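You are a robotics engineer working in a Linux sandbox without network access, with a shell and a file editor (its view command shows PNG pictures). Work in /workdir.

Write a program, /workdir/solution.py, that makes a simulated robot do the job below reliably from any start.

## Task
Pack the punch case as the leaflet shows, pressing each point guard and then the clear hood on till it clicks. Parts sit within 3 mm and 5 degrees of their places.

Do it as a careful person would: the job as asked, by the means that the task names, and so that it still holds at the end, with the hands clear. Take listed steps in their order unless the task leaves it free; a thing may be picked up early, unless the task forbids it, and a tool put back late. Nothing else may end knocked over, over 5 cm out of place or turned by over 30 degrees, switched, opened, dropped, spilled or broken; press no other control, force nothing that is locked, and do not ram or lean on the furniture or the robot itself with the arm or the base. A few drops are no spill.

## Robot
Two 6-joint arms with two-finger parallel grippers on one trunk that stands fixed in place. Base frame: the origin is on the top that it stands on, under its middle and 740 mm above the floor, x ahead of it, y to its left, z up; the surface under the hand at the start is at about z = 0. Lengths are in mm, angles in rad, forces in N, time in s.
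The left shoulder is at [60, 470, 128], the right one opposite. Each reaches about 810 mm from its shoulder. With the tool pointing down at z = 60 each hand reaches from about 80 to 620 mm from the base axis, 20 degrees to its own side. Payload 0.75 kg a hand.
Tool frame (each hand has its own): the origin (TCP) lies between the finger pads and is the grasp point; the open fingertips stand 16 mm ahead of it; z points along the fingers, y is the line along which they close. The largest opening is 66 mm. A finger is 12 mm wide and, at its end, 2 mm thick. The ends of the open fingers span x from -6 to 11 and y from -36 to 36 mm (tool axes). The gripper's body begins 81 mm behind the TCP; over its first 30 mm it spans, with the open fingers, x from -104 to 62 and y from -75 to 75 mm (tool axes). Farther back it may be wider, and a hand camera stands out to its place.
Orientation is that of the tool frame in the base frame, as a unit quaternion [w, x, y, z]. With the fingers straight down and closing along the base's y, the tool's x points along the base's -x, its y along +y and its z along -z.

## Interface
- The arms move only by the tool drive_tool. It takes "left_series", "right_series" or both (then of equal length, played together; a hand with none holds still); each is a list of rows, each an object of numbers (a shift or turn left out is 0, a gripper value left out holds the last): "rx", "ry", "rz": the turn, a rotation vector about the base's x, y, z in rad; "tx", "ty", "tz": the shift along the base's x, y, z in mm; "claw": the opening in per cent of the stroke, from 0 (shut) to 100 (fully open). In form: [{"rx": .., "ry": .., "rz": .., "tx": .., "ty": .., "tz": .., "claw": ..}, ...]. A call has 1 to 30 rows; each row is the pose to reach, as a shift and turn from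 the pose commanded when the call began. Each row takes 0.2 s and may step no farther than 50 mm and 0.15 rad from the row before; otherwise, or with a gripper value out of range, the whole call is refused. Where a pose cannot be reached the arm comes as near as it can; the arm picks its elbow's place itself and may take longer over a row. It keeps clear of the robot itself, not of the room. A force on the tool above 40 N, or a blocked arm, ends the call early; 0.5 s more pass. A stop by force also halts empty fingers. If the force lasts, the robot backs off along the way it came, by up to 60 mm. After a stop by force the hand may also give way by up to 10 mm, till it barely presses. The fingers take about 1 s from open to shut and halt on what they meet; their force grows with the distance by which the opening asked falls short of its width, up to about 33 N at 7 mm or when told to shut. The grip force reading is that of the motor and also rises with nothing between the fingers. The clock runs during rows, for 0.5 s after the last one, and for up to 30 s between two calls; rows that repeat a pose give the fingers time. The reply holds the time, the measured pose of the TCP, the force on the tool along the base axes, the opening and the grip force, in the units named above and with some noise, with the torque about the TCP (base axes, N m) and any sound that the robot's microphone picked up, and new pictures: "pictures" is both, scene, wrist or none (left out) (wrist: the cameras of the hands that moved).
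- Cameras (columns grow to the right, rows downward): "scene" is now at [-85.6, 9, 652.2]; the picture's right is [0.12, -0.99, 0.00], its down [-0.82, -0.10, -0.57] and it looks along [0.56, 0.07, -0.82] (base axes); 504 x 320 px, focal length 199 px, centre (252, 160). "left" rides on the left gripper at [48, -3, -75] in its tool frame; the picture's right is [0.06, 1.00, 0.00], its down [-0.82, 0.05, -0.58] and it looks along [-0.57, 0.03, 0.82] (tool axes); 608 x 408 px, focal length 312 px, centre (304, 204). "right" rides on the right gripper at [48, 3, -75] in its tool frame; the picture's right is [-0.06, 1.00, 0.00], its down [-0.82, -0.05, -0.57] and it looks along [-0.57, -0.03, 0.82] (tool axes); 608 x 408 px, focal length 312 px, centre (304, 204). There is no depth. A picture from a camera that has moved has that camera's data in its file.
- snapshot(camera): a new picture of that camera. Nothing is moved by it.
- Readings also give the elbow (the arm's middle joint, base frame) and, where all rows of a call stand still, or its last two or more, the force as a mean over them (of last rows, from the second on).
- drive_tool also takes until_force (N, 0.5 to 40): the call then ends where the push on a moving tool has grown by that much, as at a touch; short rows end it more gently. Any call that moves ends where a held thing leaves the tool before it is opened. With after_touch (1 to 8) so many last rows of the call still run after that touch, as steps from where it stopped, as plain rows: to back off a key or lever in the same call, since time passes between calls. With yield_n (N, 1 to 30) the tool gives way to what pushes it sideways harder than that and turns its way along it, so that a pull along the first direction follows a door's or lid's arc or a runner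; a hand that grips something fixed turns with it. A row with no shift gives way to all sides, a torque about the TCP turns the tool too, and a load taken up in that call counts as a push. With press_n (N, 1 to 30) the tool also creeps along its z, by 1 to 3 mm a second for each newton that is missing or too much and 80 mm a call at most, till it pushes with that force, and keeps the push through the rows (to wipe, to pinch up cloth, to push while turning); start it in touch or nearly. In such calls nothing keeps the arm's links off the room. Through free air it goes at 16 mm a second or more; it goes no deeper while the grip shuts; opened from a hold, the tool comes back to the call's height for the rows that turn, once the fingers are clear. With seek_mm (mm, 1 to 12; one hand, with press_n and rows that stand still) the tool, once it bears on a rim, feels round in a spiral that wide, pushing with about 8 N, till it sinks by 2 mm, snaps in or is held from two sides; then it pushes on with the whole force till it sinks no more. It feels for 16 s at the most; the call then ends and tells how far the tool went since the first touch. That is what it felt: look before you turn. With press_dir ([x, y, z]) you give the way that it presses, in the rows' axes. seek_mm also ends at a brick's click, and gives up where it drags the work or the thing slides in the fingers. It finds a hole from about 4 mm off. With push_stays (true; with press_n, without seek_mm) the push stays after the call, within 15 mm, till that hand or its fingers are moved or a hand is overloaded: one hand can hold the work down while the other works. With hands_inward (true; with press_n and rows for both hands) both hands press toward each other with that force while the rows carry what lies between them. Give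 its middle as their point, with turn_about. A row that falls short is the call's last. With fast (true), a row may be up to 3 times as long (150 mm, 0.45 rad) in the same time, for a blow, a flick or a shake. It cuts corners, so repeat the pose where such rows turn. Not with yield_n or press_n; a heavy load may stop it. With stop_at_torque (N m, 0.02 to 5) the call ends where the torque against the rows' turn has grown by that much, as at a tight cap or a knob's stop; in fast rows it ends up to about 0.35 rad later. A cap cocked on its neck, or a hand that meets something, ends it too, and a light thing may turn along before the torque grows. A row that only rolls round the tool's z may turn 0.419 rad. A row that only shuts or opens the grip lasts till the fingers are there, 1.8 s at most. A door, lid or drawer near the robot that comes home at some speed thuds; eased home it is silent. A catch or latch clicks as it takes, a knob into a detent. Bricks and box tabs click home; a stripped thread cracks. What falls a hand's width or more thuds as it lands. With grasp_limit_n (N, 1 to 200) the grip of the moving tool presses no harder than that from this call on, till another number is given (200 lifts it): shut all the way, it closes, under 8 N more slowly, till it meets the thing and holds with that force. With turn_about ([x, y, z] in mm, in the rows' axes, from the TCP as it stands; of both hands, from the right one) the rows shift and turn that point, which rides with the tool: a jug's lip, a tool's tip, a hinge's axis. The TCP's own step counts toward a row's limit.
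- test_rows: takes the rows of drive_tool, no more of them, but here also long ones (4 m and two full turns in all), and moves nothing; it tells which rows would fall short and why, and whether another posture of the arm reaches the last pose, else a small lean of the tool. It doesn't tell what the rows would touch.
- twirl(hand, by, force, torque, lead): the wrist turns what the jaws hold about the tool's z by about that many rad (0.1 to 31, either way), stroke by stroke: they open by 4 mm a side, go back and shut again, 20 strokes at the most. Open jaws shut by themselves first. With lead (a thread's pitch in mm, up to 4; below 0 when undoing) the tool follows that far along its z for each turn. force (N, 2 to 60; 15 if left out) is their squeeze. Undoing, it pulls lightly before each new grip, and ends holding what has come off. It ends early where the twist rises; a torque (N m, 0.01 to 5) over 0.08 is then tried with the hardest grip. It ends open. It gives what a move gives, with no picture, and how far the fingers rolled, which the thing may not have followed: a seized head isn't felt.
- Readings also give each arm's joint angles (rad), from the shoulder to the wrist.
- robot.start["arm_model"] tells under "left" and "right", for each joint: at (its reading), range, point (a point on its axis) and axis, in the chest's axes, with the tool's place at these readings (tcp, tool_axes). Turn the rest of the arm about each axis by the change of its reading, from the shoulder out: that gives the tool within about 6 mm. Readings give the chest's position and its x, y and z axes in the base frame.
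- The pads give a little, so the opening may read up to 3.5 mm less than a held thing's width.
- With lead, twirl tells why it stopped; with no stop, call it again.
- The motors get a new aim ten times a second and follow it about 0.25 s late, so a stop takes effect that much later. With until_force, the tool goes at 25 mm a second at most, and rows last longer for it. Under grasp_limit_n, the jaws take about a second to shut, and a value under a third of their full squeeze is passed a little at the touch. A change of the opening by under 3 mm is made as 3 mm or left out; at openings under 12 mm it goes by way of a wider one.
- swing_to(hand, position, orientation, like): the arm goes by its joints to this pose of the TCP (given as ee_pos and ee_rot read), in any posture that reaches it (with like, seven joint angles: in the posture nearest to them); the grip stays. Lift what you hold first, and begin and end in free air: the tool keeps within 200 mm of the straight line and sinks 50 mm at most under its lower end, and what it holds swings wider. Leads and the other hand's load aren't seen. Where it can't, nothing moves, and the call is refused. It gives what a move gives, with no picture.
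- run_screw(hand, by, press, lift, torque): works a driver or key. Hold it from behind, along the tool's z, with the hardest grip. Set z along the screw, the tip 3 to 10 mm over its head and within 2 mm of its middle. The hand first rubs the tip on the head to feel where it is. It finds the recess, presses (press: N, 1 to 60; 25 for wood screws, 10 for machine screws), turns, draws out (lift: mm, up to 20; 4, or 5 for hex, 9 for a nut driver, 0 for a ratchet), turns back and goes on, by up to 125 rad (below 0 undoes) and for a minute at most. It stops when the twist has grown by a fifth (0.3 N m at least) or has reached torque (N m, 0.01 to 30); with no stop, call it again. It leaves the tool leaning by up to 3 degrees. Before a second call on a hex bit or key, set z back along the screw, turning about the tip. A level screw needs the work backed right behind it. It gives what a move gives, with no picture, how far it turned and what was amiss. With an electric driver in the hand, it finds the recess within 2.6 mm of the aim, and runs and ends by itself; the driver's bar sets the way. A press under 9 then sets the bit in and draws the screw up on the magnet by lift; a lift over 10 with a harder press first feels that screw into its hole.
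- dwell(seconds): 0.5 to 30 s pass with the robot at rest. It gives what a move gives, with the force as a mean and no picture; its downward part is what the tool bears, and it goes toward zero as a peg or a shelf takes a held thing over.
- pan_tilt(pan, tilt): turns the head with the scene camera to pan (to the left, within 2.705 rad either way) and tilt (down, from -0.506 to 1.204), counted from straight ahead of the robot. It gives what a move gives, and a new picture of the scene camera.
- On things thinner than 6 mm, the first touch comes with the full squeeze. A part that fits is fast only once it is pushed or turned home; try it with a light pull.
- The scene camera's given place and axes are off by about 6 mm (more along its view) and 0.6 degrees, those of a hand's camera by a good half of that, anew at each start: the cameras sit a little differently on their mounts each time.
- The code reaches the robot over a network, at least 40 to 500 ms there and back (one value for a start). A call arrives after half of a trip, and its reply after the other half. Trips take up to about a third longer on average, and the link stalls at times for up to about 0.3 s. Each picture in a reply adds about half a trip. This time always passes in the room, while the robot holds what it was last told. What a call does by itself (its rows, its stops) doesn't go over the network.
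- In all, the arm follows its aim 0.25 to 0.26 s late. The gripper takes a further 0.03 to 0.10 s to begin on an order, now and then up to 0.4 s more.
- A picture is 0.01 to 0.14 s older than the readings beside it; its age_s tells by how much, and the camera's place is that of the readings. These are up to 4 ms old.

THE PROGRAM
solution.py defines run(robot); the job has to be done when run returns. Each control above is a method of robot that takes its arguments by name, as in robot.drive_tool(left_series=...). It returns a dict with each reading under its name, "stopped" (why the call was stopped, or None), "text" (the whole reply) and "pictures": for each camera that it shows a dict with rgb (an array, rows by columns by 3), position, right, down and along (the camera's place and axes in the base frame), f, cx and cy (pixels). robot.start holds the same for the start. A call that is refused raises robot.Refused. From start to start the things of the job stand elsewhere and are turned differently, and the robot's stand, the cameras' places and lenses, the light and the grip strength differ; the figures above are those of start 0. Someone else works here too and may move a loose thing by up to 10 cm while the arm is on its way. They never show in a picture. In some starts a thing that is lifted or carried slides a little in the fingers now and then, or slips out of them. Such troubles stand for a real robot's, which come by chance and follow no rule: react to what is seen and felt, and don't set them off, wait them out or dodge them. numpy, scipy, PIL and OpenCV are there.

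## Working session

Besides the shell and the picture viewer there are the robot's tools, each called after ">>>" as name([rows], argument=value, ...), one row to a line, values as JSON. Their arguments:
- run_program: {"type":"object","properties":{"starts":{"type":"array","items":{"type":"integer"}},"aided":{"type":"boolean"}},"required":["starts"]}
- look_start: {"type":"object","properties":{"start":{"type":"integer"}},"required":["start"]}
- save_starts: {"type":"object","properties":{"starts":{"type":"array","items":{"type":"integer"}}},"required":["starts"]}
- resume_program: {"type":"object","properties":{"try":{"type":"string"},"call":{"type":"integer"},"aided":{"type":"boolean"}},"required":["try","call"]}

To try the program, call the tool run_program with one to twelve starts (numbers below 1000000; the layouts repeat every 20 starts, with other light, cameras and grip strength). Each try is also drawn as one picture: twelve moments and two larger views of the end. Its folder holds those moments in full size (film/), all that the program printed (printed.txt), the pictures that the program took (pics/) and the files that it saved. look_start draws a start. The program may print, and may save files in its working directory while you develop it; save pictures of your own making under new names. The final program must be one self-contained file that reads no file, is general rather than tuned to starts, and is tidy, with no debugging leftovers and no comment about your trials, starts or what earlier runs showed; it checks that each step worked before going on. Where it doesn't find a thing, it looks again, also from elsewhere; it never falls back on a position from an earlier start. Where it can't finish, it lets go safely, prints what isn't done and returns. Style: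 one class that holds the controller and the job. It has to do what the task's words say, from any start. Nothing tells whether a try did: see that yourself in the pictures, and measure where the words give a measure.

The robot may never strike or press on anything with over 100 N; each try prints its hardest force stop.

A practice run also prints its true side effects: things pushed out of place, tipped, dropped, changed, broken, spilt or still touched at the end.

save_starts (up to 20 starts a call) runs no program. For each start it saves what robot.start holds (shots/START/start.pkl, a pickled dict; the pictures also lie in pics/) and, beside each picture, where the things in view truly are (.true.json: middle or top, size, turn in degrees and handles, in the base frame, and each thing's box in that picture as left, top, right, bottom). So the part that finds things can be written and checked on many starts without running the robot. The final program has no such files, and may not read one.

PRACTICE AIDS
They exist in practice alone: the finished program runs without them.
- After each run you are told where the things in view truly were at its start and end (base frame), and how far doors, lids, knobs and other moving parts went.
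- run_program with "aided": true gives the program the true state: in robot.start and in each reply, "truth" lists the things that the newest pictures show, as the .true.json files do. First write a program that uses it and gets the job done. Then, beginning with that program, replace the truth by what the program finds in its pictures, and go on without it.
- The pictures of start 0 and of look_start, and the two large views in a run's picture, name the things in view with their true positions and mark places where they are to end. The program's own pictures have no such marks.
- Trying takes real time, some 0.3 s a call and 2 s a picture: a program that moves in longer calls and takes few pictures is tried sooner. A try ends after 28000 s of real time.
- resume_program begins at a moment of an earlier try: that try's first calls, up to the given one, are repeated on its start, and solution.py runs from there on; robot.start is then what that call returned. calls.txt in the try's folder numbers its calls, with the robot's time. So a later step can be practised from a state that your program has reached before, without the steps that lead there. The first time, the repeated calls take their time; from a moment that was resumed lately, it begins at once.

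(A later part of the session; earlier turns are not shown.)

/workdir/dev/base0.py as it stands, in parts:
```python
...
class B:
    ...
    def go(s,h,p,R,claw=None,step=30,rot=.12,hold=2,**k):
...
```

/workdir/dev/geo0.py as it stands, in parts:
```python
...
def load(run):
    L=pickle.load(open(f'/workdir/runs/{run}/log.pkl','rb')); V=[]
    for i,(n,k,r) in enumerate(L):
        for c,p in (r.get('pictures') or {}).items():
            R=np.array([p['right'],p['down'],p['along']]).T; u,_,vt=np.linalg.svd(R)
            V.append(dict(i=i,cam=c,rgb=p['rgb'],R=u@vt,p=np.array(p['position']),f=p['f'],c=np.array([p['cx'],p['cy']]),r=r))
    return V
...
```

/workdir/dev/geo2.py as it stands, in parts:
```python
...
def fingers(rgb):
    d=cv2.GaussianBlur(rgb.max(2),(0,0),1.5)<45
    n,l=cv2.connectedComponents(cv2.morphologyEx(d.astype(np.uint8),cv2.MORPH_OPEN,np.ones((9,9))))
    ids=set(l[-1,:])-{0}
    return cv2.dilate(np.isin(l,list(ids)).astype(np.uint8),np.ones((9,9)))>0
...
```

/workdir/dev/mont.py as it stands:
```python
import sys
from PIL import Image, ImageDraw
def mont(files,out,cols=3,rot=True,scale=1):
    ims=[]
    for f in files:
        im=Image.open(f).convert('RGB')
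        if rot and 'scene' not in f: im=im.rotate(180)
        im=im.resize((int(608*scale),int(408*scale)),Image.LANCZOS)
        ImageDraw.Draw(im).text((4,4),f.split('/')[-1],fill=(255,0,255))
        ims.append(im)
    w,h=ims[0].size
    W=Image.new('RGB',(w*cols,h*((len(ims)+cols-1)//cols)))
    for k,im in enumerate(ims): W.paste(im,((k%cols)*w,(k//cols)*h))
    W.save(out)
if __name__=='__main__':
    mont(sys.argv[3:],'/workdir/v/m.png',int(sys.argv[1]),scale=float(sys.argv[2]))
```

>>> run_program(starts=[5], aided=true)

```text
start 5: the program ran to its end; ended at 312 s after 148 calls; force stops 0; side effects: none; picture: runs/007_start5/film.png
truly, at the start (base frame, mm): small order punch middle [264.0, 167.0, 48.0], turned -90.0 degrees; small order punch middle [316.0, 215.0, 48.0], turned -90.0 degrees; medium order punch middle [264.0, 263.0, 48.0], turned -90.0 degrees; medium order punch middle [316.0, 167.0, 48.0], turned -90.0 degrees; large order punch middle [264.0, 215.0, 48.0], turned -90.0 degrees; large order punch middle [272.0, 345.0, 10.0], turned 178.0 degrees; silica gel canister middle [463.0, -195.0, 20.0], turned 23.0 degrees; yellow point guard middle [154.0, -39.0, 8.0], turned -37.0 degrees; yellow point guard middle [323.0, -184.0, 20.0], turned 164.0 degrees; green point guard middle [337.0, -298.0, 10.0], turned 174.0 degrees; green point guard middle [280.0, -212.0, 24.0], turned -17.0 degrees; clear case hood middle [412.0, 34.0, 38.0], turned 94.0 degrees; case foot middle [290.0, 10.0, 27.0], turned -90.0 degrees; punch case board middle [310.0, 10.0, 11.0], turned -90.0 degrees; punch case leaflet middle [575.0, 10.0, 133.0], turned -90.0 degrees
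truly, at the end (base frame, mm): small order punch middle [264.0, 167.0, 48.0], turned -90.0 degrees; small order punch middle [316.0, 215.0, 48.0], turned -90.0 degrees; medium order punch middle [264.0, 263.0, 48.0], turned -90.0 degrees; medium order punch middle [316.0, 167.0, 48.0], turned -90.0 degrees; large order punch middle [264.0, 215.0, 48.0], turned -90.0 degrees; large order punch middle [272.0, 345.0, 10.0], turned 178.0 degrees; silica gel canister middle [463.0, -195.0, 20.0], turned 23.0 degrees; red point guard middle [229.0, -104.0, 19.0], turned 65.0 degrees; red point guard middle [210.0, 100.0, 19.0], turned 81.0 degrees; yellow point guard middle [154.0, -39.0, 8.0], turned -37.0 degrees; green point guard middle [337.0, -298.0, 10.0], turned 174.0 degrees; green point guard middle [280.0, -212.0, 24.0], turned -17.0 degrees; clear case hood middle [412.0, 34.0, 38.0], turned 94.0 degrees; case foot middle [290.0, 10.0, 27.0], turned -90.0 degrees; punch case board middle [310.0, 10.0, 11.0], turned -90.0 degrees; punch case leaflet middle [575.0, 10.0, 133.0], turned -90.0 degrees
```

```bash
cd /workdir; ls runs/007_start5/pics/*right.png | wc -l; python3 dev/mont.py 4 0.75 $(ls runs/007_start5/pics/*right.png | tail -n +18 | head -30 | awk 'NR<=7||(NR>=14&&NR<=17)||NR==21||NR==24||NR==26||NR==27||NR==30')
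```

```text
52
```

View /workdir/v/m.png

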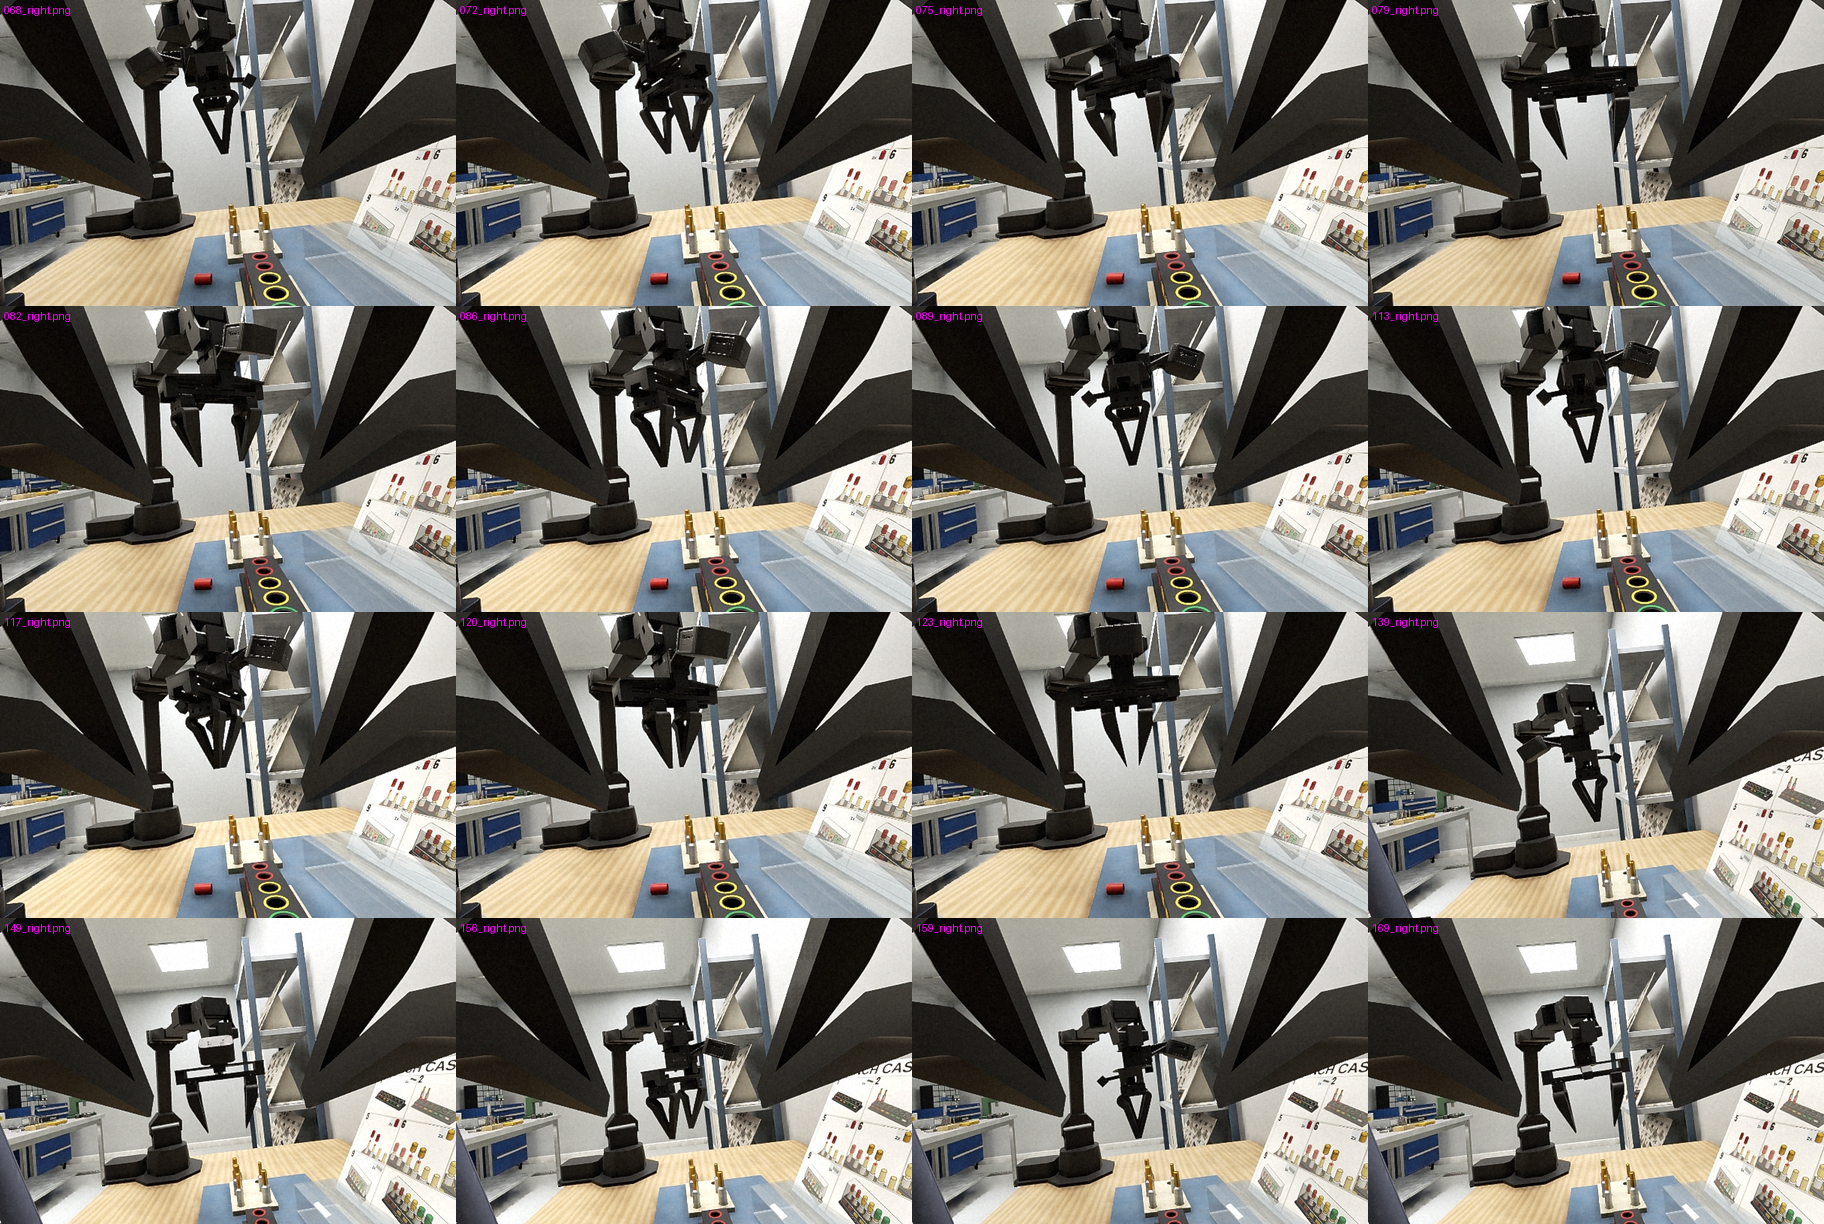

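```bash
mkdir -p /workdir/src; cd /workdir/src; cat > a_head.py <<'E'
"""Packs the punch case: six punches, six point guards, the canister, then the clear hood.

Lengths are in mm. The world frame lies on the table under the middle of the case's foot,
x away from the robot, y along the row of holes, z up. Both arms are calibrated against the
board and the foot from their own pictures, and every part is measured again just before it
is taken, while it is held, and after it is let go.
"""
from types import SimpleNamespace as Bag

import cv2
import numpy as np
from scipy.spatial.transform import Rotation

HANDS = ("left", "right")
UP = np.array([0.0, 0.0, 1.0])
DEG = np.pi / 180

E
cat > b_geom.py <<'E'

# ---------------------------------------------------------------- geometry

def unit(v):
    v = np.asarray(v, float)
    return v / np.maximum(np.linalg.norm(v, axis=-1, keepdims=True), 1e-12)


def cross(a, b):
    a, b = np.asarray(a), np.asarray(b)
    return np.stack([a[..., 1] * b[..., 2] - a[..., 2] * b[..., 1],
                     a[..., 2] * b[..., 0] - a[..., 0] * b[..., 2],
                     a[..., 0] * b[..., 1] - a[..., 1] * b[..., 0]], -1)


def norm(v):
    return np.linalg.norm(v, axis=-1)


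def turn(vector):
    """Rotation matrix of a rotation vector."""
    return cv2.Rodrigues(np.asarray(vector, float))[0]


def turn_of(matrix):
    return Rotation.from_matrix(matrix).as_rotvec()


def angle(a, b):
    return np.arccos(np.clip((unit(a) * unit(b)).sum(-1), -1, 1))


def rot_z(a):
    c, s = np.cos(a), np.sin(a)
    return np.array([[c, -s, 0], [s, c, 0], [0, 0, 1]])


def rot_y(a):
    c, s = np.cos(a), np.sin(a)
    return np.array([[c, 0, s], [0, 1, 0], [-s, 0, c]])


def heading(a):
    return np.array([np.cos(a), np.sin(a), 0.0])


def tool_axes(yaw, lean=0.0):
    """Tool pointing down, its camera behind it as seen along yaw; lean tips it towards yaw."""
    return rot_z(yaw) @ np.diag([-1.0, 1.0, -1.0]) @ rot_y(-lean)


def align(a, b):
    """The shortest rotation that takes direction a to direction b."""
    return turn(unit(cross(a, b)) * angle(a, b))


def across(axis):
    """Two unit vectors square to axis and to each other."""
    u = unit(cross(axis, UP if abs(axis[2]) < 0.9 else [1.0, 0, 0]))
    return u, cross(axis, u)


# ---------------------------------------------------------------- the arms

SIDE = {"left": -1.0, "right": 1.0}
JOINT_LOW = np.array([-3.05, -1.81, 0.035, -3.05, -1.83, -3.05])
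JOINT_HIGH = np.array([3.05, 1.22, 3.10, 3.05, 2.19, 3.05])
UPPER_ARM = np.array([59.55, 0.0, 300.0])
FOREARM, HAND_LENGTH = 300.0, 199.8
# What a calibration holds: joint offsets, turn and shift of the shoulder, and of the camera.
CALIBRATION_SPREAD = np.r_[np.array([1.5, 1, 1, 3, 2, 3]) * DEG, [0.5 * DEG] * 3, 9, 9, 3,
                           [0.35 * DEG] * 3, 3, 3, 3]


def shoulder(hand):
    return np.array([60.0, -470.0 * SIDE[hand], 128.0])


def forward(hand, q):
    """TCP, tool axes, and a point and the direction of each joint's axis, by the readings."""
    s, top = SIDE[hand], shoulder(hand)
    waist = rot_z(s * q[0])
    upper = waist @ rot_y(q[1])
    fore = upper @ rot_y(q[2])
    rolled = fore @ rot_z(s * q[3])
    axes = rolled @ rot_y(q[4]) @ rot_z(s * q[5])
    elbow = top + upper @ UPPER_ARM
    wrist = elbow + FOREARM * fore[:, 2]
    points = np.array([top, top, elbow, wrist, wrist, wrist])
    lines = np.array([s * UP, waist[:, 1], waist[:, 1], s * fore[:, 2], rolled[:, 1], s * axes[:, 2]])
    return wrist + HAND_LENGTH * axes[:, 2], axes, points, lines


def jacobian(hand, q):
    tcp, _, points, lines = forward(hand, q)
    return np.vstack([cross(lines, tcp - points).T, lines.T])


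def inverse(hand, tcp, axes):
    """Joint angles with the elbow up and the wrist bent downward, or None out of reach."""
    s = SIDE[hand]
    w = tcp - HAND_LENGTH * axes[:, 2] - shoulder(hand)
    upper, kink = norm(UPPER_ARM), np.arctan2(UPPER_ARM[0], UPPER_ARM[2])
    c = (w @ w - upper ** 2 - FOREARM ** 2) / (2 * upper * FOREARM)
    if abs(c) > 1:
        return None
    bend, waist = np.arccos(c), np.arctan2(w[1], w[0])
    lift = (np.arctan2(np.hypot(w[0], w[1]), w[2]) - kink
            - np.arctan2(FOREARM * np.sin(bend), upper + FOREARM * c))
    m = (rot_z(waist) @ rot_y(lift + bend + kink)).T @ axes
    return np.array([s * waist, lift, bend + kink, s * np.arctan2(m[1, 2], m[0, 2]),
                     np.arccos(np.clip(m[2, 2], -1, 1)), s * np.arctan2(m[2, 1], -m[2, 0])])


def read_joints(hand, reply):
    """The joint angles, sharpened by the finer reading of the tool's pose."""
    q = np.delete(np.array(reply[hand + "_joint angles"], float), 2)
    w, x, y, z = reply[hand + "_ee_rot"]
    tcp, axes = forward(hand, q)[:2]
    miss = np.r_[reply[hand + "_ee_pos"] - tcp,
                 turn_of(Rotation.from_quat([x, y, z, w]).as_matrix() @ axes.T)]
    weight = 1 / np.array([0.08] * 3 + [0.0007] * 3)
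    j = jacobian(hand, q) * weight[:, None]
    return q + np.linalg.solve(j.T @ j + np.eye(6) / 0.0006 ** 2, j.T @ (miss * weight))


def true_tool(arm, q, fit=None):
    """Where the tool truly is in the world when the joints read q."""
    fit = arm.fit if fit is None else fit
    tcp, axes = forward(arm.hand, q + fit[:6])[:2]
    tip, top = turn(fit[6:9]), shoulder(arm.hand)
    in_base = top + tip @ (tcp - top) + fit[9:12]
    return arm.world.axes.T @ (in_base - arm.world.origin), arm.world.axes.T @ tip @ axes


def true_camera(arm, q, fit=None):
    fit = arm.fit if fit is None else fit
    tcp, axes = true_tool(arm, q, fit)
    return tcp + axes @ (arm.lens_at + fit[15:18]), axes @ arm.lens_axes @ turn(fit[12:15])


def joints_for(arm, tcp, axes):
    """The readings at which the tool truly has this pose in the world, or None."""
    tip, top = turn(arm.fit[6:9]), shoulder(arm.hand)
    in_base = arm.world.axes @ tcp + arm.world.origin
    q = inverse(arm.hand, top + tip.T @ (in_base - top - arm.fit[9:12]), tip.T @ arm.world.axes @ axes)
    return None if q is None else q - arm.fit[:6]


def camera_slope(arm, q):
    """How the camera's turn and place change with each number of the calibration."""
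    at, axes = true_camera(arm, q)
    slope = np.zeros((6, 18))
    for k, step in enumerate(CALIBRATION_SPREAD * 1e-3):
        at2, axes2 = true_camera(arm, q, arm.fit + np.eye(18)[k] * step)
        m = axes2 @ axes.T
        slope[:, k] = np.r_[m[2, 1], m[0, 2], m[1, 0], at2 - at] / step
    return slope

E
cat > c_view.py <<'E'

# ---------------------------------------------------------------- pictures

def project(view, points):
    local = (np.asarray(points, float) - view.at) @ view.axes
    return local[..., :2] / np.maximum(local[..., 2:], 1e-3) * view.f + view.centre


def depth(view, points):
    return (np.asarray(points, float) - view.at) @ view.axes[:, 2]


def ray(view, pixel):
    flat = (np.asarray(pixel, float) - view.centre) / view.f
    return np.concatenate([flat, np.ones(flat.shape[:-1] + (1,))], -1) @ view.axes.T


def on_level(view, pixel, z):
    way = ray(view, pixel)
    return view.at + way * (z - view.at[2]) / np.minimum(way[..., 2:], -1e-3)


def sample(image, pixels):
    """The image's values at pixels of any shape."""
    flat = np.asarray(pixels, np.float32).reshape(-1, 2)
    rows = -(-len(flat) // 1024)
    if rows == 0:
        return np.zeros(pixels.shape[:-1] + image.shape[2:], image.dtype)
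    grid = np.zeros((rows * 1024, 2), np.float32)
    grid[:len(flat)] = np.clip(flat, -9, 9999)
    out = cv2.remap(image, grid.reshape(rows, 1024, 2), None, cv2.INTER_LINEAR)
    return out.reshape((-1,) + image.shape[2:])[:len(flat)].reshape(pixels.shape[:-1] + image.shape[2:])


def in_sight(view, pixels):
    """True where pixels lie in the picture and not behind the hand's own fingers."""
    return sample(view.clear, pixels) > 250


def normals_in(view, points, tangents):
    """Pixels of points on edges, and the unit normals of those edges in the picture."""
    pixels = project(view, points)
    way = unit(project(view, points + 0.1 * tangents) - pixels)
    return pixels, np.stack([way[:, 1], -way[:, 0]], 1)


def peaks(response, offsets):
    """For each row the place and height of its highest peak; height 0 if it is at an end."""
    rows, k = np.arange(len(response)), response[:, 1:-1].argmax(1) + 1
    a, b, c = response[rows, k - 1], response[rows, k], response[rows, k + 1]
    fine = np.clip(0.5 * (a - c) / np.minimum(a - 2 * b + c, -1e-9), -0.5, 0.5)
    return offsets[k] + fine * (offsets[1] - offsets[0]), np.where((b >= a) & (b >= c), b, 0)


# ---------------------------------------------------------------- the board and the foot

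BOARD_TOP, FOOT_TOP = 12.0, 42.0
HOLES = np.array([[0.0, 87.0 - 29.0 * k, FOOT_TOP] for k in range(7)])
RINGS = [(8.2, 11.0)] * 2 + [(9.7, 12.5)] * 2 + [(11.25, 14.0)] * 2 + [(12.2, 15.0)]
RING, CREAM, BLUE = range(3)


def fixed_edges():
    """Points on the edges of rings, stops, rack and board, with the brighter side to the left.

    The outward direction is that of the upright face under an edge; zero where there is none.
    """
    rows = []
    for hole, radii in zip(HOLES, RINGS):
        for radius, way in zip(radii, (-1, 1)):
            for a in np.arange(18) * np.pi / 9:
                rows.append([*(hole + radius * heading(a)), *(way * heading(a + np.pi / 2)), 0, 0, 0, RING])

    def box(x0, x1, y0, y1, z, kind, counts):
        corners = np.array([(x0, y0, z), (x1, y0, z), (x1, y1, z), (x0, y1, z)], float)
        for a, b, count in zip(corners, np.roll(corners, -1, 0), counts):
            for t in (np.arange(count) + 0.5) / max(count, 1):
                rows.append([*(a + (b - a) * t), *unit(b - a), *cross(unit(b - a), UP), kind])

    box(-109.72, 149.72, -289.72, 289.72, 11.0, BLUE, (26, 58, 26, 58))
    box(-44.1, 44.1, 138.8, 271.2, 21.45, CREAM, (12, 20, 12, 20))
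    box(-37.5, 37.5, -66, 66, 16.45, CREAM, (0, 16, 0, 16))
    box(-17, 17, -118.45, 118.45, 16.45, CREAM, (5, 0, 5, 0))
    rows = np.array(rows)
    return rows[:, :3], rows[:, 3:6], rows[:, 6:9], rows[:, 9].astype(int)


FIXED_EDGES = fixed_edges()


def edge_shades(rgb):
    """Three shades in which rings, cream and the blue board are brighter than what is round them."""
    r, g, b = np.moveaxis(rgb, -1, 0)
    return np.stack([np.maximum(np.maximum(r, g), b), r, 2 * (b - r) / (r + g + b + 0.15)], -1)


def edges_in(view, margin=0):
    points, tangents, outward, kinds = FIXED_EDGES
    face_shows = ((view.at - points) * outward).sum(1) > 0
    pixels = project(view, points)
    keep = (depth(view, points) > 25) & (np.abs(pixels - view.centre) < view.centre + margin).all(1)
    return points[keep], tangents[keep], kinds[keep], face_shows[keep]


def rough_turn(view, reach):
    """Turns the camera, by up to reach, to where the fixed edges meet most of the picture's."""
    points, tangents, kinds, _ = edges_in(view, 30)
    keep = (kinds != RING) | (cross(points - HOLES[np.abs(points[:, None, 1] - HOLES[:, 1]).argmin(1)], tangents)[:, 2] > 0)
    points, tangents, kinds = points[keep], tangents[keep], kinds[keep]
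    normals = normals_in(view, points, tangents)[1]
    shades = edge_shades(view.rgb)
    soft = cv2.GaussianBlur(shades, (0, 0), 3.0 * view.f / 312)
    soft[..., RING] = cv2.GaussianBlur(shades[..., RING], (0, 0), 1.5 * view.f / 312)
    slopes = np.stack([cv2.Sobel(soft, -1, 1, 0), cv2.Sobel(soft, -1, 0, 1)], -1) * (view.clear > 250)[..., None, None]
    steps = np.arange(-reach, reach + 1e-6, 0.5 * DEG)
    turns = np.array([(a, b, c) for a in steps for b in steps for c in steps[len(steps) // 2 % 2::2]])
    tries = view.axes @ Rotation.from_rotvec(turns).as_matrix()
    scores = []
    for some in np.array_split(tries, len(tries) // 500 + 1):
        local = (points - view.at) @ some
        pixels = np.rint(local[..., :2] / local[..., 2:] * view.f + view.centre).astype(int)
        inside = ((pixels >= 0) & (pixels < view.clear.shape[::-1])).all(-1)
        pixels *= inside[..., None]
        meets = (slopes[pixels[..., 1], pixels[..., 0], kinds] * normals).sum(-1) * inside
        scores.append(np.clip(meets, -0.25, 0.25).sum(1))
    view.axes = tries[np.concatenate(scores).argmax()]


def locate_camera(view, spread, reaches):
    """Fits the view's pose to the fixed edges, given the covariance of its turn and place.

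    Returns the information that the picture holds on the pose, its pull away from the fitted
    pose, and the counts of edge points that agree and that were looked for.
    """
    at0, axes0, prior = view.at, view.axes, np.linalg.inv(spread)
    info, pull, agree, sought = np.zeros((6, 6)), np.zeros(6), 0, 0
    for reach in reaches:
        points, tangents, kinds, face_shows = edges_in(view)
        keep = ~face_shows | (reach > 3)
        points, tangents, kinds = points[keep], tangents[keep], kinds[keep]
        pixels, normals = normals_in(view, points, tangents)
        offsets = np.arange(-reach - 1, reach + 1.01, 0.5)
        lines = pixels[:, None] + normals[:, None] * offsets[:, None]
        seen = in_sight(view, lines).all(1)
        if seen.sum() < 8:
            break
        shades = edge_shades(sample(view.rgb, lines))[np.arange(len(kinds)), :, kinds]
        shift, height = peaks(shades[:, 2:] - shades[:, :-2], offsets[1:-1])
        good = seen & (height > 0.02)
        points, normals, found = points[good], normals[good], (pixels + normals * shift[:, None])[good]
        for _ in range(3):
            miss = ((found - project(view, points)) * normals).sum(1)
            arm, z = points - view.at, depth(view, points)[:, None]
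            flat = (project(view, points) - view.centre) / view.f
            grad = view.f / z * (np.c_[normals, -(normals * flat).sum(1)] @ view.axes.T)
            slope = np.c_[cross(grad, arm), -grad]
            weight = 1 / (1 + (miss / (0.25 * reach)) ** 2) / max(1.0, 0.5 * reach) ** 2
            info, pull = slope.T * weight @ slope, slope.T * weight @ miss
            away = np.r_[turn_of(view.axes @ axes0.T), view.at - at0]
            step = np.linalg.solve(info + prior, pull - prior @ away)
            view.axes, view.at = turn(step[:3]) @ view.axes, view.at + step[3:]
            pull = pull - info @ step
        agree, sought = int((np.abs(miss) < 0.8).sum()), int(seen.sum())
    return info, pull, agree, sought


PICTURE_JITTER = np.diag(np.r_[[0.0006] * 3, [0.15] * 3] ** 2)


def calibrate(arm, view, q):
    """Locates a hand's picture and lets it improve that arm's calibration. True if it did."""
    slope = camera_slope(arm, q)
    spread = slope @ arm.spread @ slope.T + PICTURE_JITTER
    doubt = np.sqrt(np.trace(spread[:3, :3]) + np.trace(spread[3:, 3:]) / 250 ** 2)
    at, axes = view.at, view.axes = true_camera(arm, q)
    if doubt > 0.8 * DEG:
        rough_turn(view, np.ceil(min(3 * doubt, 7 * DEG) / DEG) * DEG)
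        reaches = (10, 8, 6, 4, 3, 2, 1.5)
    else:
        reaches = (6, 4, 3, 2, 1.5) if doubt > 0.3 * DEG else (3, 2, 1.5)
    info, pull, agree, sought = locate_camera(view, spread, reaches)
    view.agreement = (agree, sought)
    if agree < (120 if doubt > 0.8 * DEG else 25) or agree < 0.55 * sought:
        view.at, view.axes = at, axes
        return False
    soften = np.linalg.inv(np.eye(6) + info @ PICTURE_JITTER)
    away = np.r_[turn_of(view.axes @ axes.T), view.at - at]
    arm.sights.append(Bag(slope=slope, info=soften @ info, pull=soften @ (pull + info @ away), fit=arm.fit,
                          q=q, at=at, axes=axes))
    for _ in range(2):
        total, right = np.diag(CALIBRATION_SPREAD ** -2.0), -arm.fit / CALIBRATION_SPREAD ** 2
        for s in arm.sights:
            at, axes = true_camera(arm, s.q)
            m = axes @ s.axes.T
            moved = turn_of(m) if np.trace(m) < 2.9999 else np.array([m[2, 1], m[0, 2], m[1, 0]])
            left = s.pull - s.info @ np.r_[moved, at - s.at]
            total += s.slope.T @ s.info @ s.slope
            right += s.slope.T @ left
        arm.spread = np.linalg.inv(total)
        arm.fit = arm.fit + arm.spread @ right
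    return True

E
cd /workdir/dev; cat > off.py <<'E'
import sys,glob,pickle,time
import numpy as np
np.set_printoptions(precision=2,suppress=True,linewidth=170)
for f in sorted(glob.glob('/workdir/src/[a-c]_*.py')): exec(compile(open(f).read(),f,'exec'))
from geo2 import fingers
def newarm(h,start,F):
    p=start['pictures'][h];tcp,ax=forward(h,read_joints(h,start))[:2];A=np.array([p['right'],p['down'],p['along']]).T
    return Bag(hand=h,fit=np.zeros(18),spread=np.diag(CALIBRATION_SPREAD**2),world=Bag(origin=np.array(F,float),axes=np.eye(3)),lens_at=ax.T@(p['position']-tcp),lens_axes=Rotation.from_matrix(ax.T@A).as_matrix(),sights=[])
def mkview(p):
    c=(~fingers(p['rgb'])).astype(np.uint8)*255;c[[0,-1]]=0;c[:,[0,-1]]=0
    return Bag(rgb=cv2.GaussianBlur(p['rgb'].astype(np.float32)/255,(0,0),.7),raw=p['rgb'],clear=c,f=p['f'],centre=np.array([p['cx'],p['cy']])-.5)
def calib_run(run,F,nmax=99,verbose=False):
    L=pickle.load(open(f'/workdir/runs/{run}/log.pkl','rb'));arms={h:newarm(h,L[0][2],F) for h in HANDS};V=[]
    for i,(n,k,r) in enumerate(L[1:]):
        for h,p in (r.get('pictures')or{}).items():
            if h=='scene':continue
            v=mkview(p);v.q=read_joints(h,r);v.r=r;v.hand=h;v.i=i+1;at,ax=true_camera(arms[h],v.q);t=time.time()
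            ok=len(arms[h].sights)<nmax and calibrate(arms[h],v,v.q);V.append(v)
            if verbose and hasattr(v,'agreement'):print(h,ok,v.agreement,np.degrees(norm(turn_of(v.axes@ax.T))).round(2),v.at-at,'%.2f'%(time.time()-t))
    return arms,V
if __name__=='__main__':
    arms,V=calib_run('007_start5',(290,10,0),16,True)
    for a in arms.values():print(a.fit/np.r_[[DEG]*9,1,1,1,[DEG]*3,1,1,1],'\n',np.sqrt(np.diag(a.spread))/np.r_[[DEG]*9,1,1,1,[DEG]*3,1,1,1],a.lens_at)
    pickle.dump((arms,[Bag(**{k:x for k,x in vars(v).items() if k not in('rgb',)}) for v in V]),open('/workdir/v/cal7.pkl','wb'))
E
python3 off.py
```

```text
left True (330, 389) 3.48 [0.09 2.21 2.15] 0.46
left True (386, 422) 0.43 [ 1.54 -2.6   0.34] 0.20
left True (322, 348) 0.29 [-1.23 -0.69 -0.78] 0.04
left True (159, 202) 0.09 [0.11 0.52 0.05] 0.01
left True (234, 273) 0.06 [-0.1   0.3   0.09] 0.01
left True (234, 264) 0.01 [-0.03 -0.42  0.33] 0.01
left True (424, 441) 0.04 [ 0.03 -0.03 -0.03] 0.01
left True (372, 409) 0.03 [ 0.02  0.05 -0.06] 0.01
left True (209, 265) 0.03 [-0.02  0.06  0.07] 0.01
left True (328, 352) 0.05 [-0.02  0.03 -0.12] 0.01
left True (379, 416) 0.03 [-0.04  0.01 -0.01] 0.01
left True (367, 394) 0.02 [-0.01 -0.01 -0.03] 0.01
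left True (385, 451) 0.03 [-0.06  0.08 -0.04] 0.01
left True (311, 352) 0.04 [ 0.    0.05 -0.09] 0.01
left True (291, 321) 0.03 [0.03 0.05 0.06] 0.01
left True (186, 222) 0.03 [-0.02 -0.14  0.09] 0.01
right True (355, 394) 1.99 [-3.12  0.39  2.45] 0.48
right True (314, 350) 0.28 [ 0.08 -1.89 -0.96] 0.13
right True (159, 225) 0.06 [-0.53  0.03 -0.48] 0.01
right True (288, 313) 0.14 [-0.16  0.4  -0.05] 0.01
right True (213, 256) 0.02 [-0.15 -0.08 -0.17] 0.01
right True (348, 373) 0.05 [ 0.19  0.02 -0.07] 0.01
right True (134, 166) 0.05 [ 0.18  0.   -0.1 ] 0.01
right True (366, 414) 0.07 [ 0.31 -0.19 -0.12] 0.01
right True (163, 210) 0.02 [-0.06  0.05 -0.05] 0.01
right True (257, 288) 0.04 [-0.1   0.07 -0.1 ] 0.00
right True (239, 268) 0.03 [ 0.03 -0.06  0.06] 0.01
right True (277, 288) 0.03 [-0.03  0.1  -0.07] 0.01
right True (310, 323) 0.04 [0.15 0.11 0.13] 0.01
right True (377, 454) 0.13 [ 0.19 -0.22 -0.14] 0.01
right True (407, 440) 0.03 [0.11 0.01 0.01] 0.01
right True (342, 370) 0.02 [-0.02 -0.05 -0.08] 0.01Traceback (most recent call last):
  File "/workdir/dev/off.py", line 22, in <module>
    arms,V=calib_run('007_start5',(290,10,0),16,True)
           ~~~~~~~~~^^^^^^^^^^^^^^^^^^^^^^^^^^^^^^^^^
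  File "/workdir/dev/off.py", line 17, in calib_run
    v=mkview(p);v.q=read_joints(h,r);v.r=r;v.hand=h;v.i=i+1;at,ax=true_camera(arms[h],v.q);t=time.time()
                    ~~~~~~~~~~~^^^^^
  File "/workdir/src/b_geom.py", line 117, in read_joints
    q = np.delete(np.array(reply[hand + "_joint angles"], float), 2)
                           ~~~~~^^^^^^^^^^^^^^^^^^^^^^^^
KeyError: 'right_joint angles'
```

```bash
cd /workdir && ls . dev src runs && cat src/a_head.py src/b_geom.py
```

```text
.:
dev
pics
runs
shots
solution.py
src
start0
truth.txt
v

dev:
base0.py
e1.py
e2.py
e3.py
e4.py
e5.py
geo0.py
geo1.py
geo2.py
geo3.py
geo4.py
geo5.py
geo6.py
kin.py
kin0.py
mont.py
off.py
trk.py
trk2.py
trk3.py

runs:
002_start5
003_start0
003_start2
004_start14
004_start19
004_start5
005_start2
006_start2
007_start5

src:
a_head.py
b_geom.py
c_view.py
"""Packs the punch case: six punches, six point guards, the canister, then the clear hood.

Lengths are in mm. The world frame lies on the table under the middle of the case's foot,
x away from the robot, y along the row of holes, z up. Both arms are calibrated against the
board and the foot from their own pictures, and every part is measured again just before it
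is taken, while it is held, and after it is let go.
"""
from types import SimpleNamespace as Bag

import cv2
import numpy as np
from scipy.spatial.transform import Rotation

HANDS = ("left", "right")
UP = np.array([0.0, 0.0, 1.0])
DEG = np.pi / 180


# ---------------------------------------------------------------- geometry

def unit(v):
    v = np.asarray(v, float)
    return v / np.maximum(np.linalg.norm(v, axis=-1, keepdims=True), 1e-12)


def cross(a, b):
    a, b = np.asarray(a), np.asarray(b)
    return np.stack([a[..., 1] * b[..., 2] - a[..., 2] * b[..., 1],
                     a[..., 2] * b[..., 0] - a[..., 0] * b[..., 2],
                     a[..., 0] * b[..., 1] - a[..., 1] * b[..., 0]], -1)


def norm(v):
    return np.linalg.norm(v, axis=-1)


def turn(vector):
    """Rotation matrix of a rotation vector."""
    return cv2.Rodrigues(np.asarray(vector, float))[0]


def turn_of(matrix):
    return Rotation.from_matrix(matrix).as_rotvec()


def angle(a, b):
    return np.arccos(np.clip((unit(a) * unit(b)).sum(-1), -1, 1))


def rot_z(a):
    c, s = np.cos(a), np.sin(a)
    return np.array([[c, -s, 0], [s, c, 0], [0, 0, 1]])


def rot_y(a):
    c, s = np.cos(a), np.sin(a)
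    return np.array([[c, 0, s], [0, 1, 0], [-s, 0, c]])


def heading(a):
    return np.array([np.cos(a), np.sin(a), 0.0])


def tool_axes(yaw, lean=0.0):
    """Tool pointing down, its camera behind it as seen along yaw; lean tips it towards yaw."""
    return rot_z(yaw) @ np.diag([-1.0, 1.0, -1.0]) @ rot_y(-lean)


def align(a, b):
    """The shortest rotation that takes direction a to direction b."""
    return turn(unit(cross(a, b)) * angle(a, b))


def across(axis):
    """Two unit vectors square to axis and to each other."""
    u = unit(cross(axis, UP if abs(axis[2]) < 0.9 else [1.0, 0, 0]))
    return u, cross(axis, u)


# ---------------------------------------------------------------- the arms

SIDE = {"left": -1.0, "right": 1.0}
JOINT_LOW = np.array([-3.05, -1.81, 0.035, -3.05, -1.83, -3.05])
JOINT_HIGH = np.array([3.05, 1.22, 3.10, 3.05, 2.19, 3.05])
UPPER_ARM = np.array([59.55, 0.0, 300.0])
FOREARM, HAND_LENGTH = 300.0, 199.8
# What a calibration holds: joint offsets, turn and shift of the shoulder, and of the camera.
CALIBRATION_SPREAD = np.r_[np.array([1.5, 1, 1, 3, 2, 3]) * DEG, [0.5 * DEG] * 3, 9, 9, 3,
                           [0.35 * DEG] * 3, 3, 3, 3]


def shoulder(hand):
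    return np.array([60.0, -470.0 * SIDE[hand], 128.0])


def forward(hand, q):
    """TCP, tool axes, and a point and the direction of each joint's axis, by the readings."""
    s, top = SIDE[hand], shoulder(hand)
    waist = rot_z(s * q[0])
    upper = waist @ rot_y(q[1])
    fore = upper @ rot_y(q[2])
    rolled = fore @ rot_z(s * q[3])
    axes = rolled @ rot_y(q[4]) @ rot_z(s * q[5])
    elbow = top + upper @ UPPER_ARM
    wrist = elbow + FOREARM * fore[:, 2]
    points = np.array([top, top, elbow, wrist, wrist, wrist])
    lines = np.array([s * UP, waist[:, 1], waist[:, 1], s * fore[:, 2], rolled[:, 1], s * axes[:, 2]])
    return wrist + HAND_LENGTH * axes[:, 2], axes, points, lines


def jacobian(hand, q):
    tcp, _, points, lines = forward(hand, q)
    return np.vstack([cross(lines, tcp - points).T, lines.T])


def inverse(hand, tcp, axes):
    """Joint angles with the elbow up and the wrist bent downward, or None out of reach."""
    s = SIDE[hand]
    w = tcp - HAND_LENGTH * axes[:, 2] - shoulder(hand)
    upper, kink = norm(UPPER_ARM), np.arctan2(UPPER_ARM[0], UPPER_ARM[2])
    c = (w @ w - upper ** 2 - FOREARM ** 2) / (2 * upper * FOREARM)
    if abs(c) > 1:
        return None
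    bend, waist = np.arccos(c), np.arctan2(w[1], w[0])
    lift = (np.arctan2(np.hypot(w[0], w[1]), w[2]) - kink
            - np.arctan2(FOREARM * np.sin(bend), upper + FOREARM * c))
    m = (rot_z(waist) @ rot_y(lift + bend + kink)).T @ axes
    return np.array([s * waist, lift, bend + kink, s * np.arctan2(m[1, 2], m[0, 2]),
                     np.arccos(np.clip(m[2, 2], -1, 1)), s * np.arctan2(m[2, 1], -m[2, 0])])


def read_joints(hand, reply):
    """The joint angles, sharpened by the finer reading of the tool's pose."""
    q = np.delete(np.array(reply[hand + "_joint angles"], float), 2)
    w, x, y, z = reply[hand + "_ee_rot"]
    tcp, axes = forward(hand, q)[:2]
    miss = np.r_[reply[hand + "_ee_pos"] - tcp,
                 turn_of(Rotation.from_quat([x, y, z, w]).as_matrix() @ axes.T)]
    weight = 1 / np.array([0.08] * 3 + [0.0007] * 3)
    j = jacobian(hand, q) * weight[:, None]
    return q + np.linalg.solve(j.T @ j + np.eye(6) / 0.0006 ** 2, j.T @ (miss * weight))


def true_tool(arm, q, fit=None):
    """Where the tool truly is in the world when the joints read q."""
    fit = arm.fit if fit is None else fit
    tcp, axes = forward(arm.hand, q + fit[:6])[:2]
    tip, top = turn(fit[6:9]), shoulder(arm.hand)
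    in_base = top + tip @ (tcp - top) + fit[9:12]
    return arm.world.axes.T @ (in_base - arm.world.origin), arm.world.axes.T @ tip @ axes


def true_camera(arm, q, fit=None):
    fit = arm.fit if fit is None else fit
    tcp, axes = true_tool(arm, q, fit)
    return tcp + axes @ (arm.lens_at + fit[15:18]), axes @ arm.lens_axes @ turn(fit[12:15])


def joints_for(arm, tcp, axes):
    """The readings at which the tool truly has this pose in the world, or None."""
    tip, top = turn(arm.fit[6:9]), shoulder(arm.hand)
    in_base = arm.world.axes @ tcp + arm.world.origin
    q = inverse(arm.hand, top + tip.T @ (in_base - top - arm.fit[9:12]), tip.T @ arm.world.axes @ axes)
    return None if q is None else q - arm.fit[:6]


def camera_slope(arm, q):
    """How the camera's turn and place change with each number of the calibration."""
    at, axes = true_camera(arm, q)
    slope = np.zeros((6, 18))
    for k, step in enumerate(CALIBRATION_SPREAD * 1e-3):
        at2, axes2 = true_camera(arm, q, arm.fit + np.eye(18)[k] * step)
        m = axes2 @ axes.T
        slope[:, k] = np.r_[m[2, 1], m[0, 2], m[1, 0], at2 - at] / step
    return slope
```

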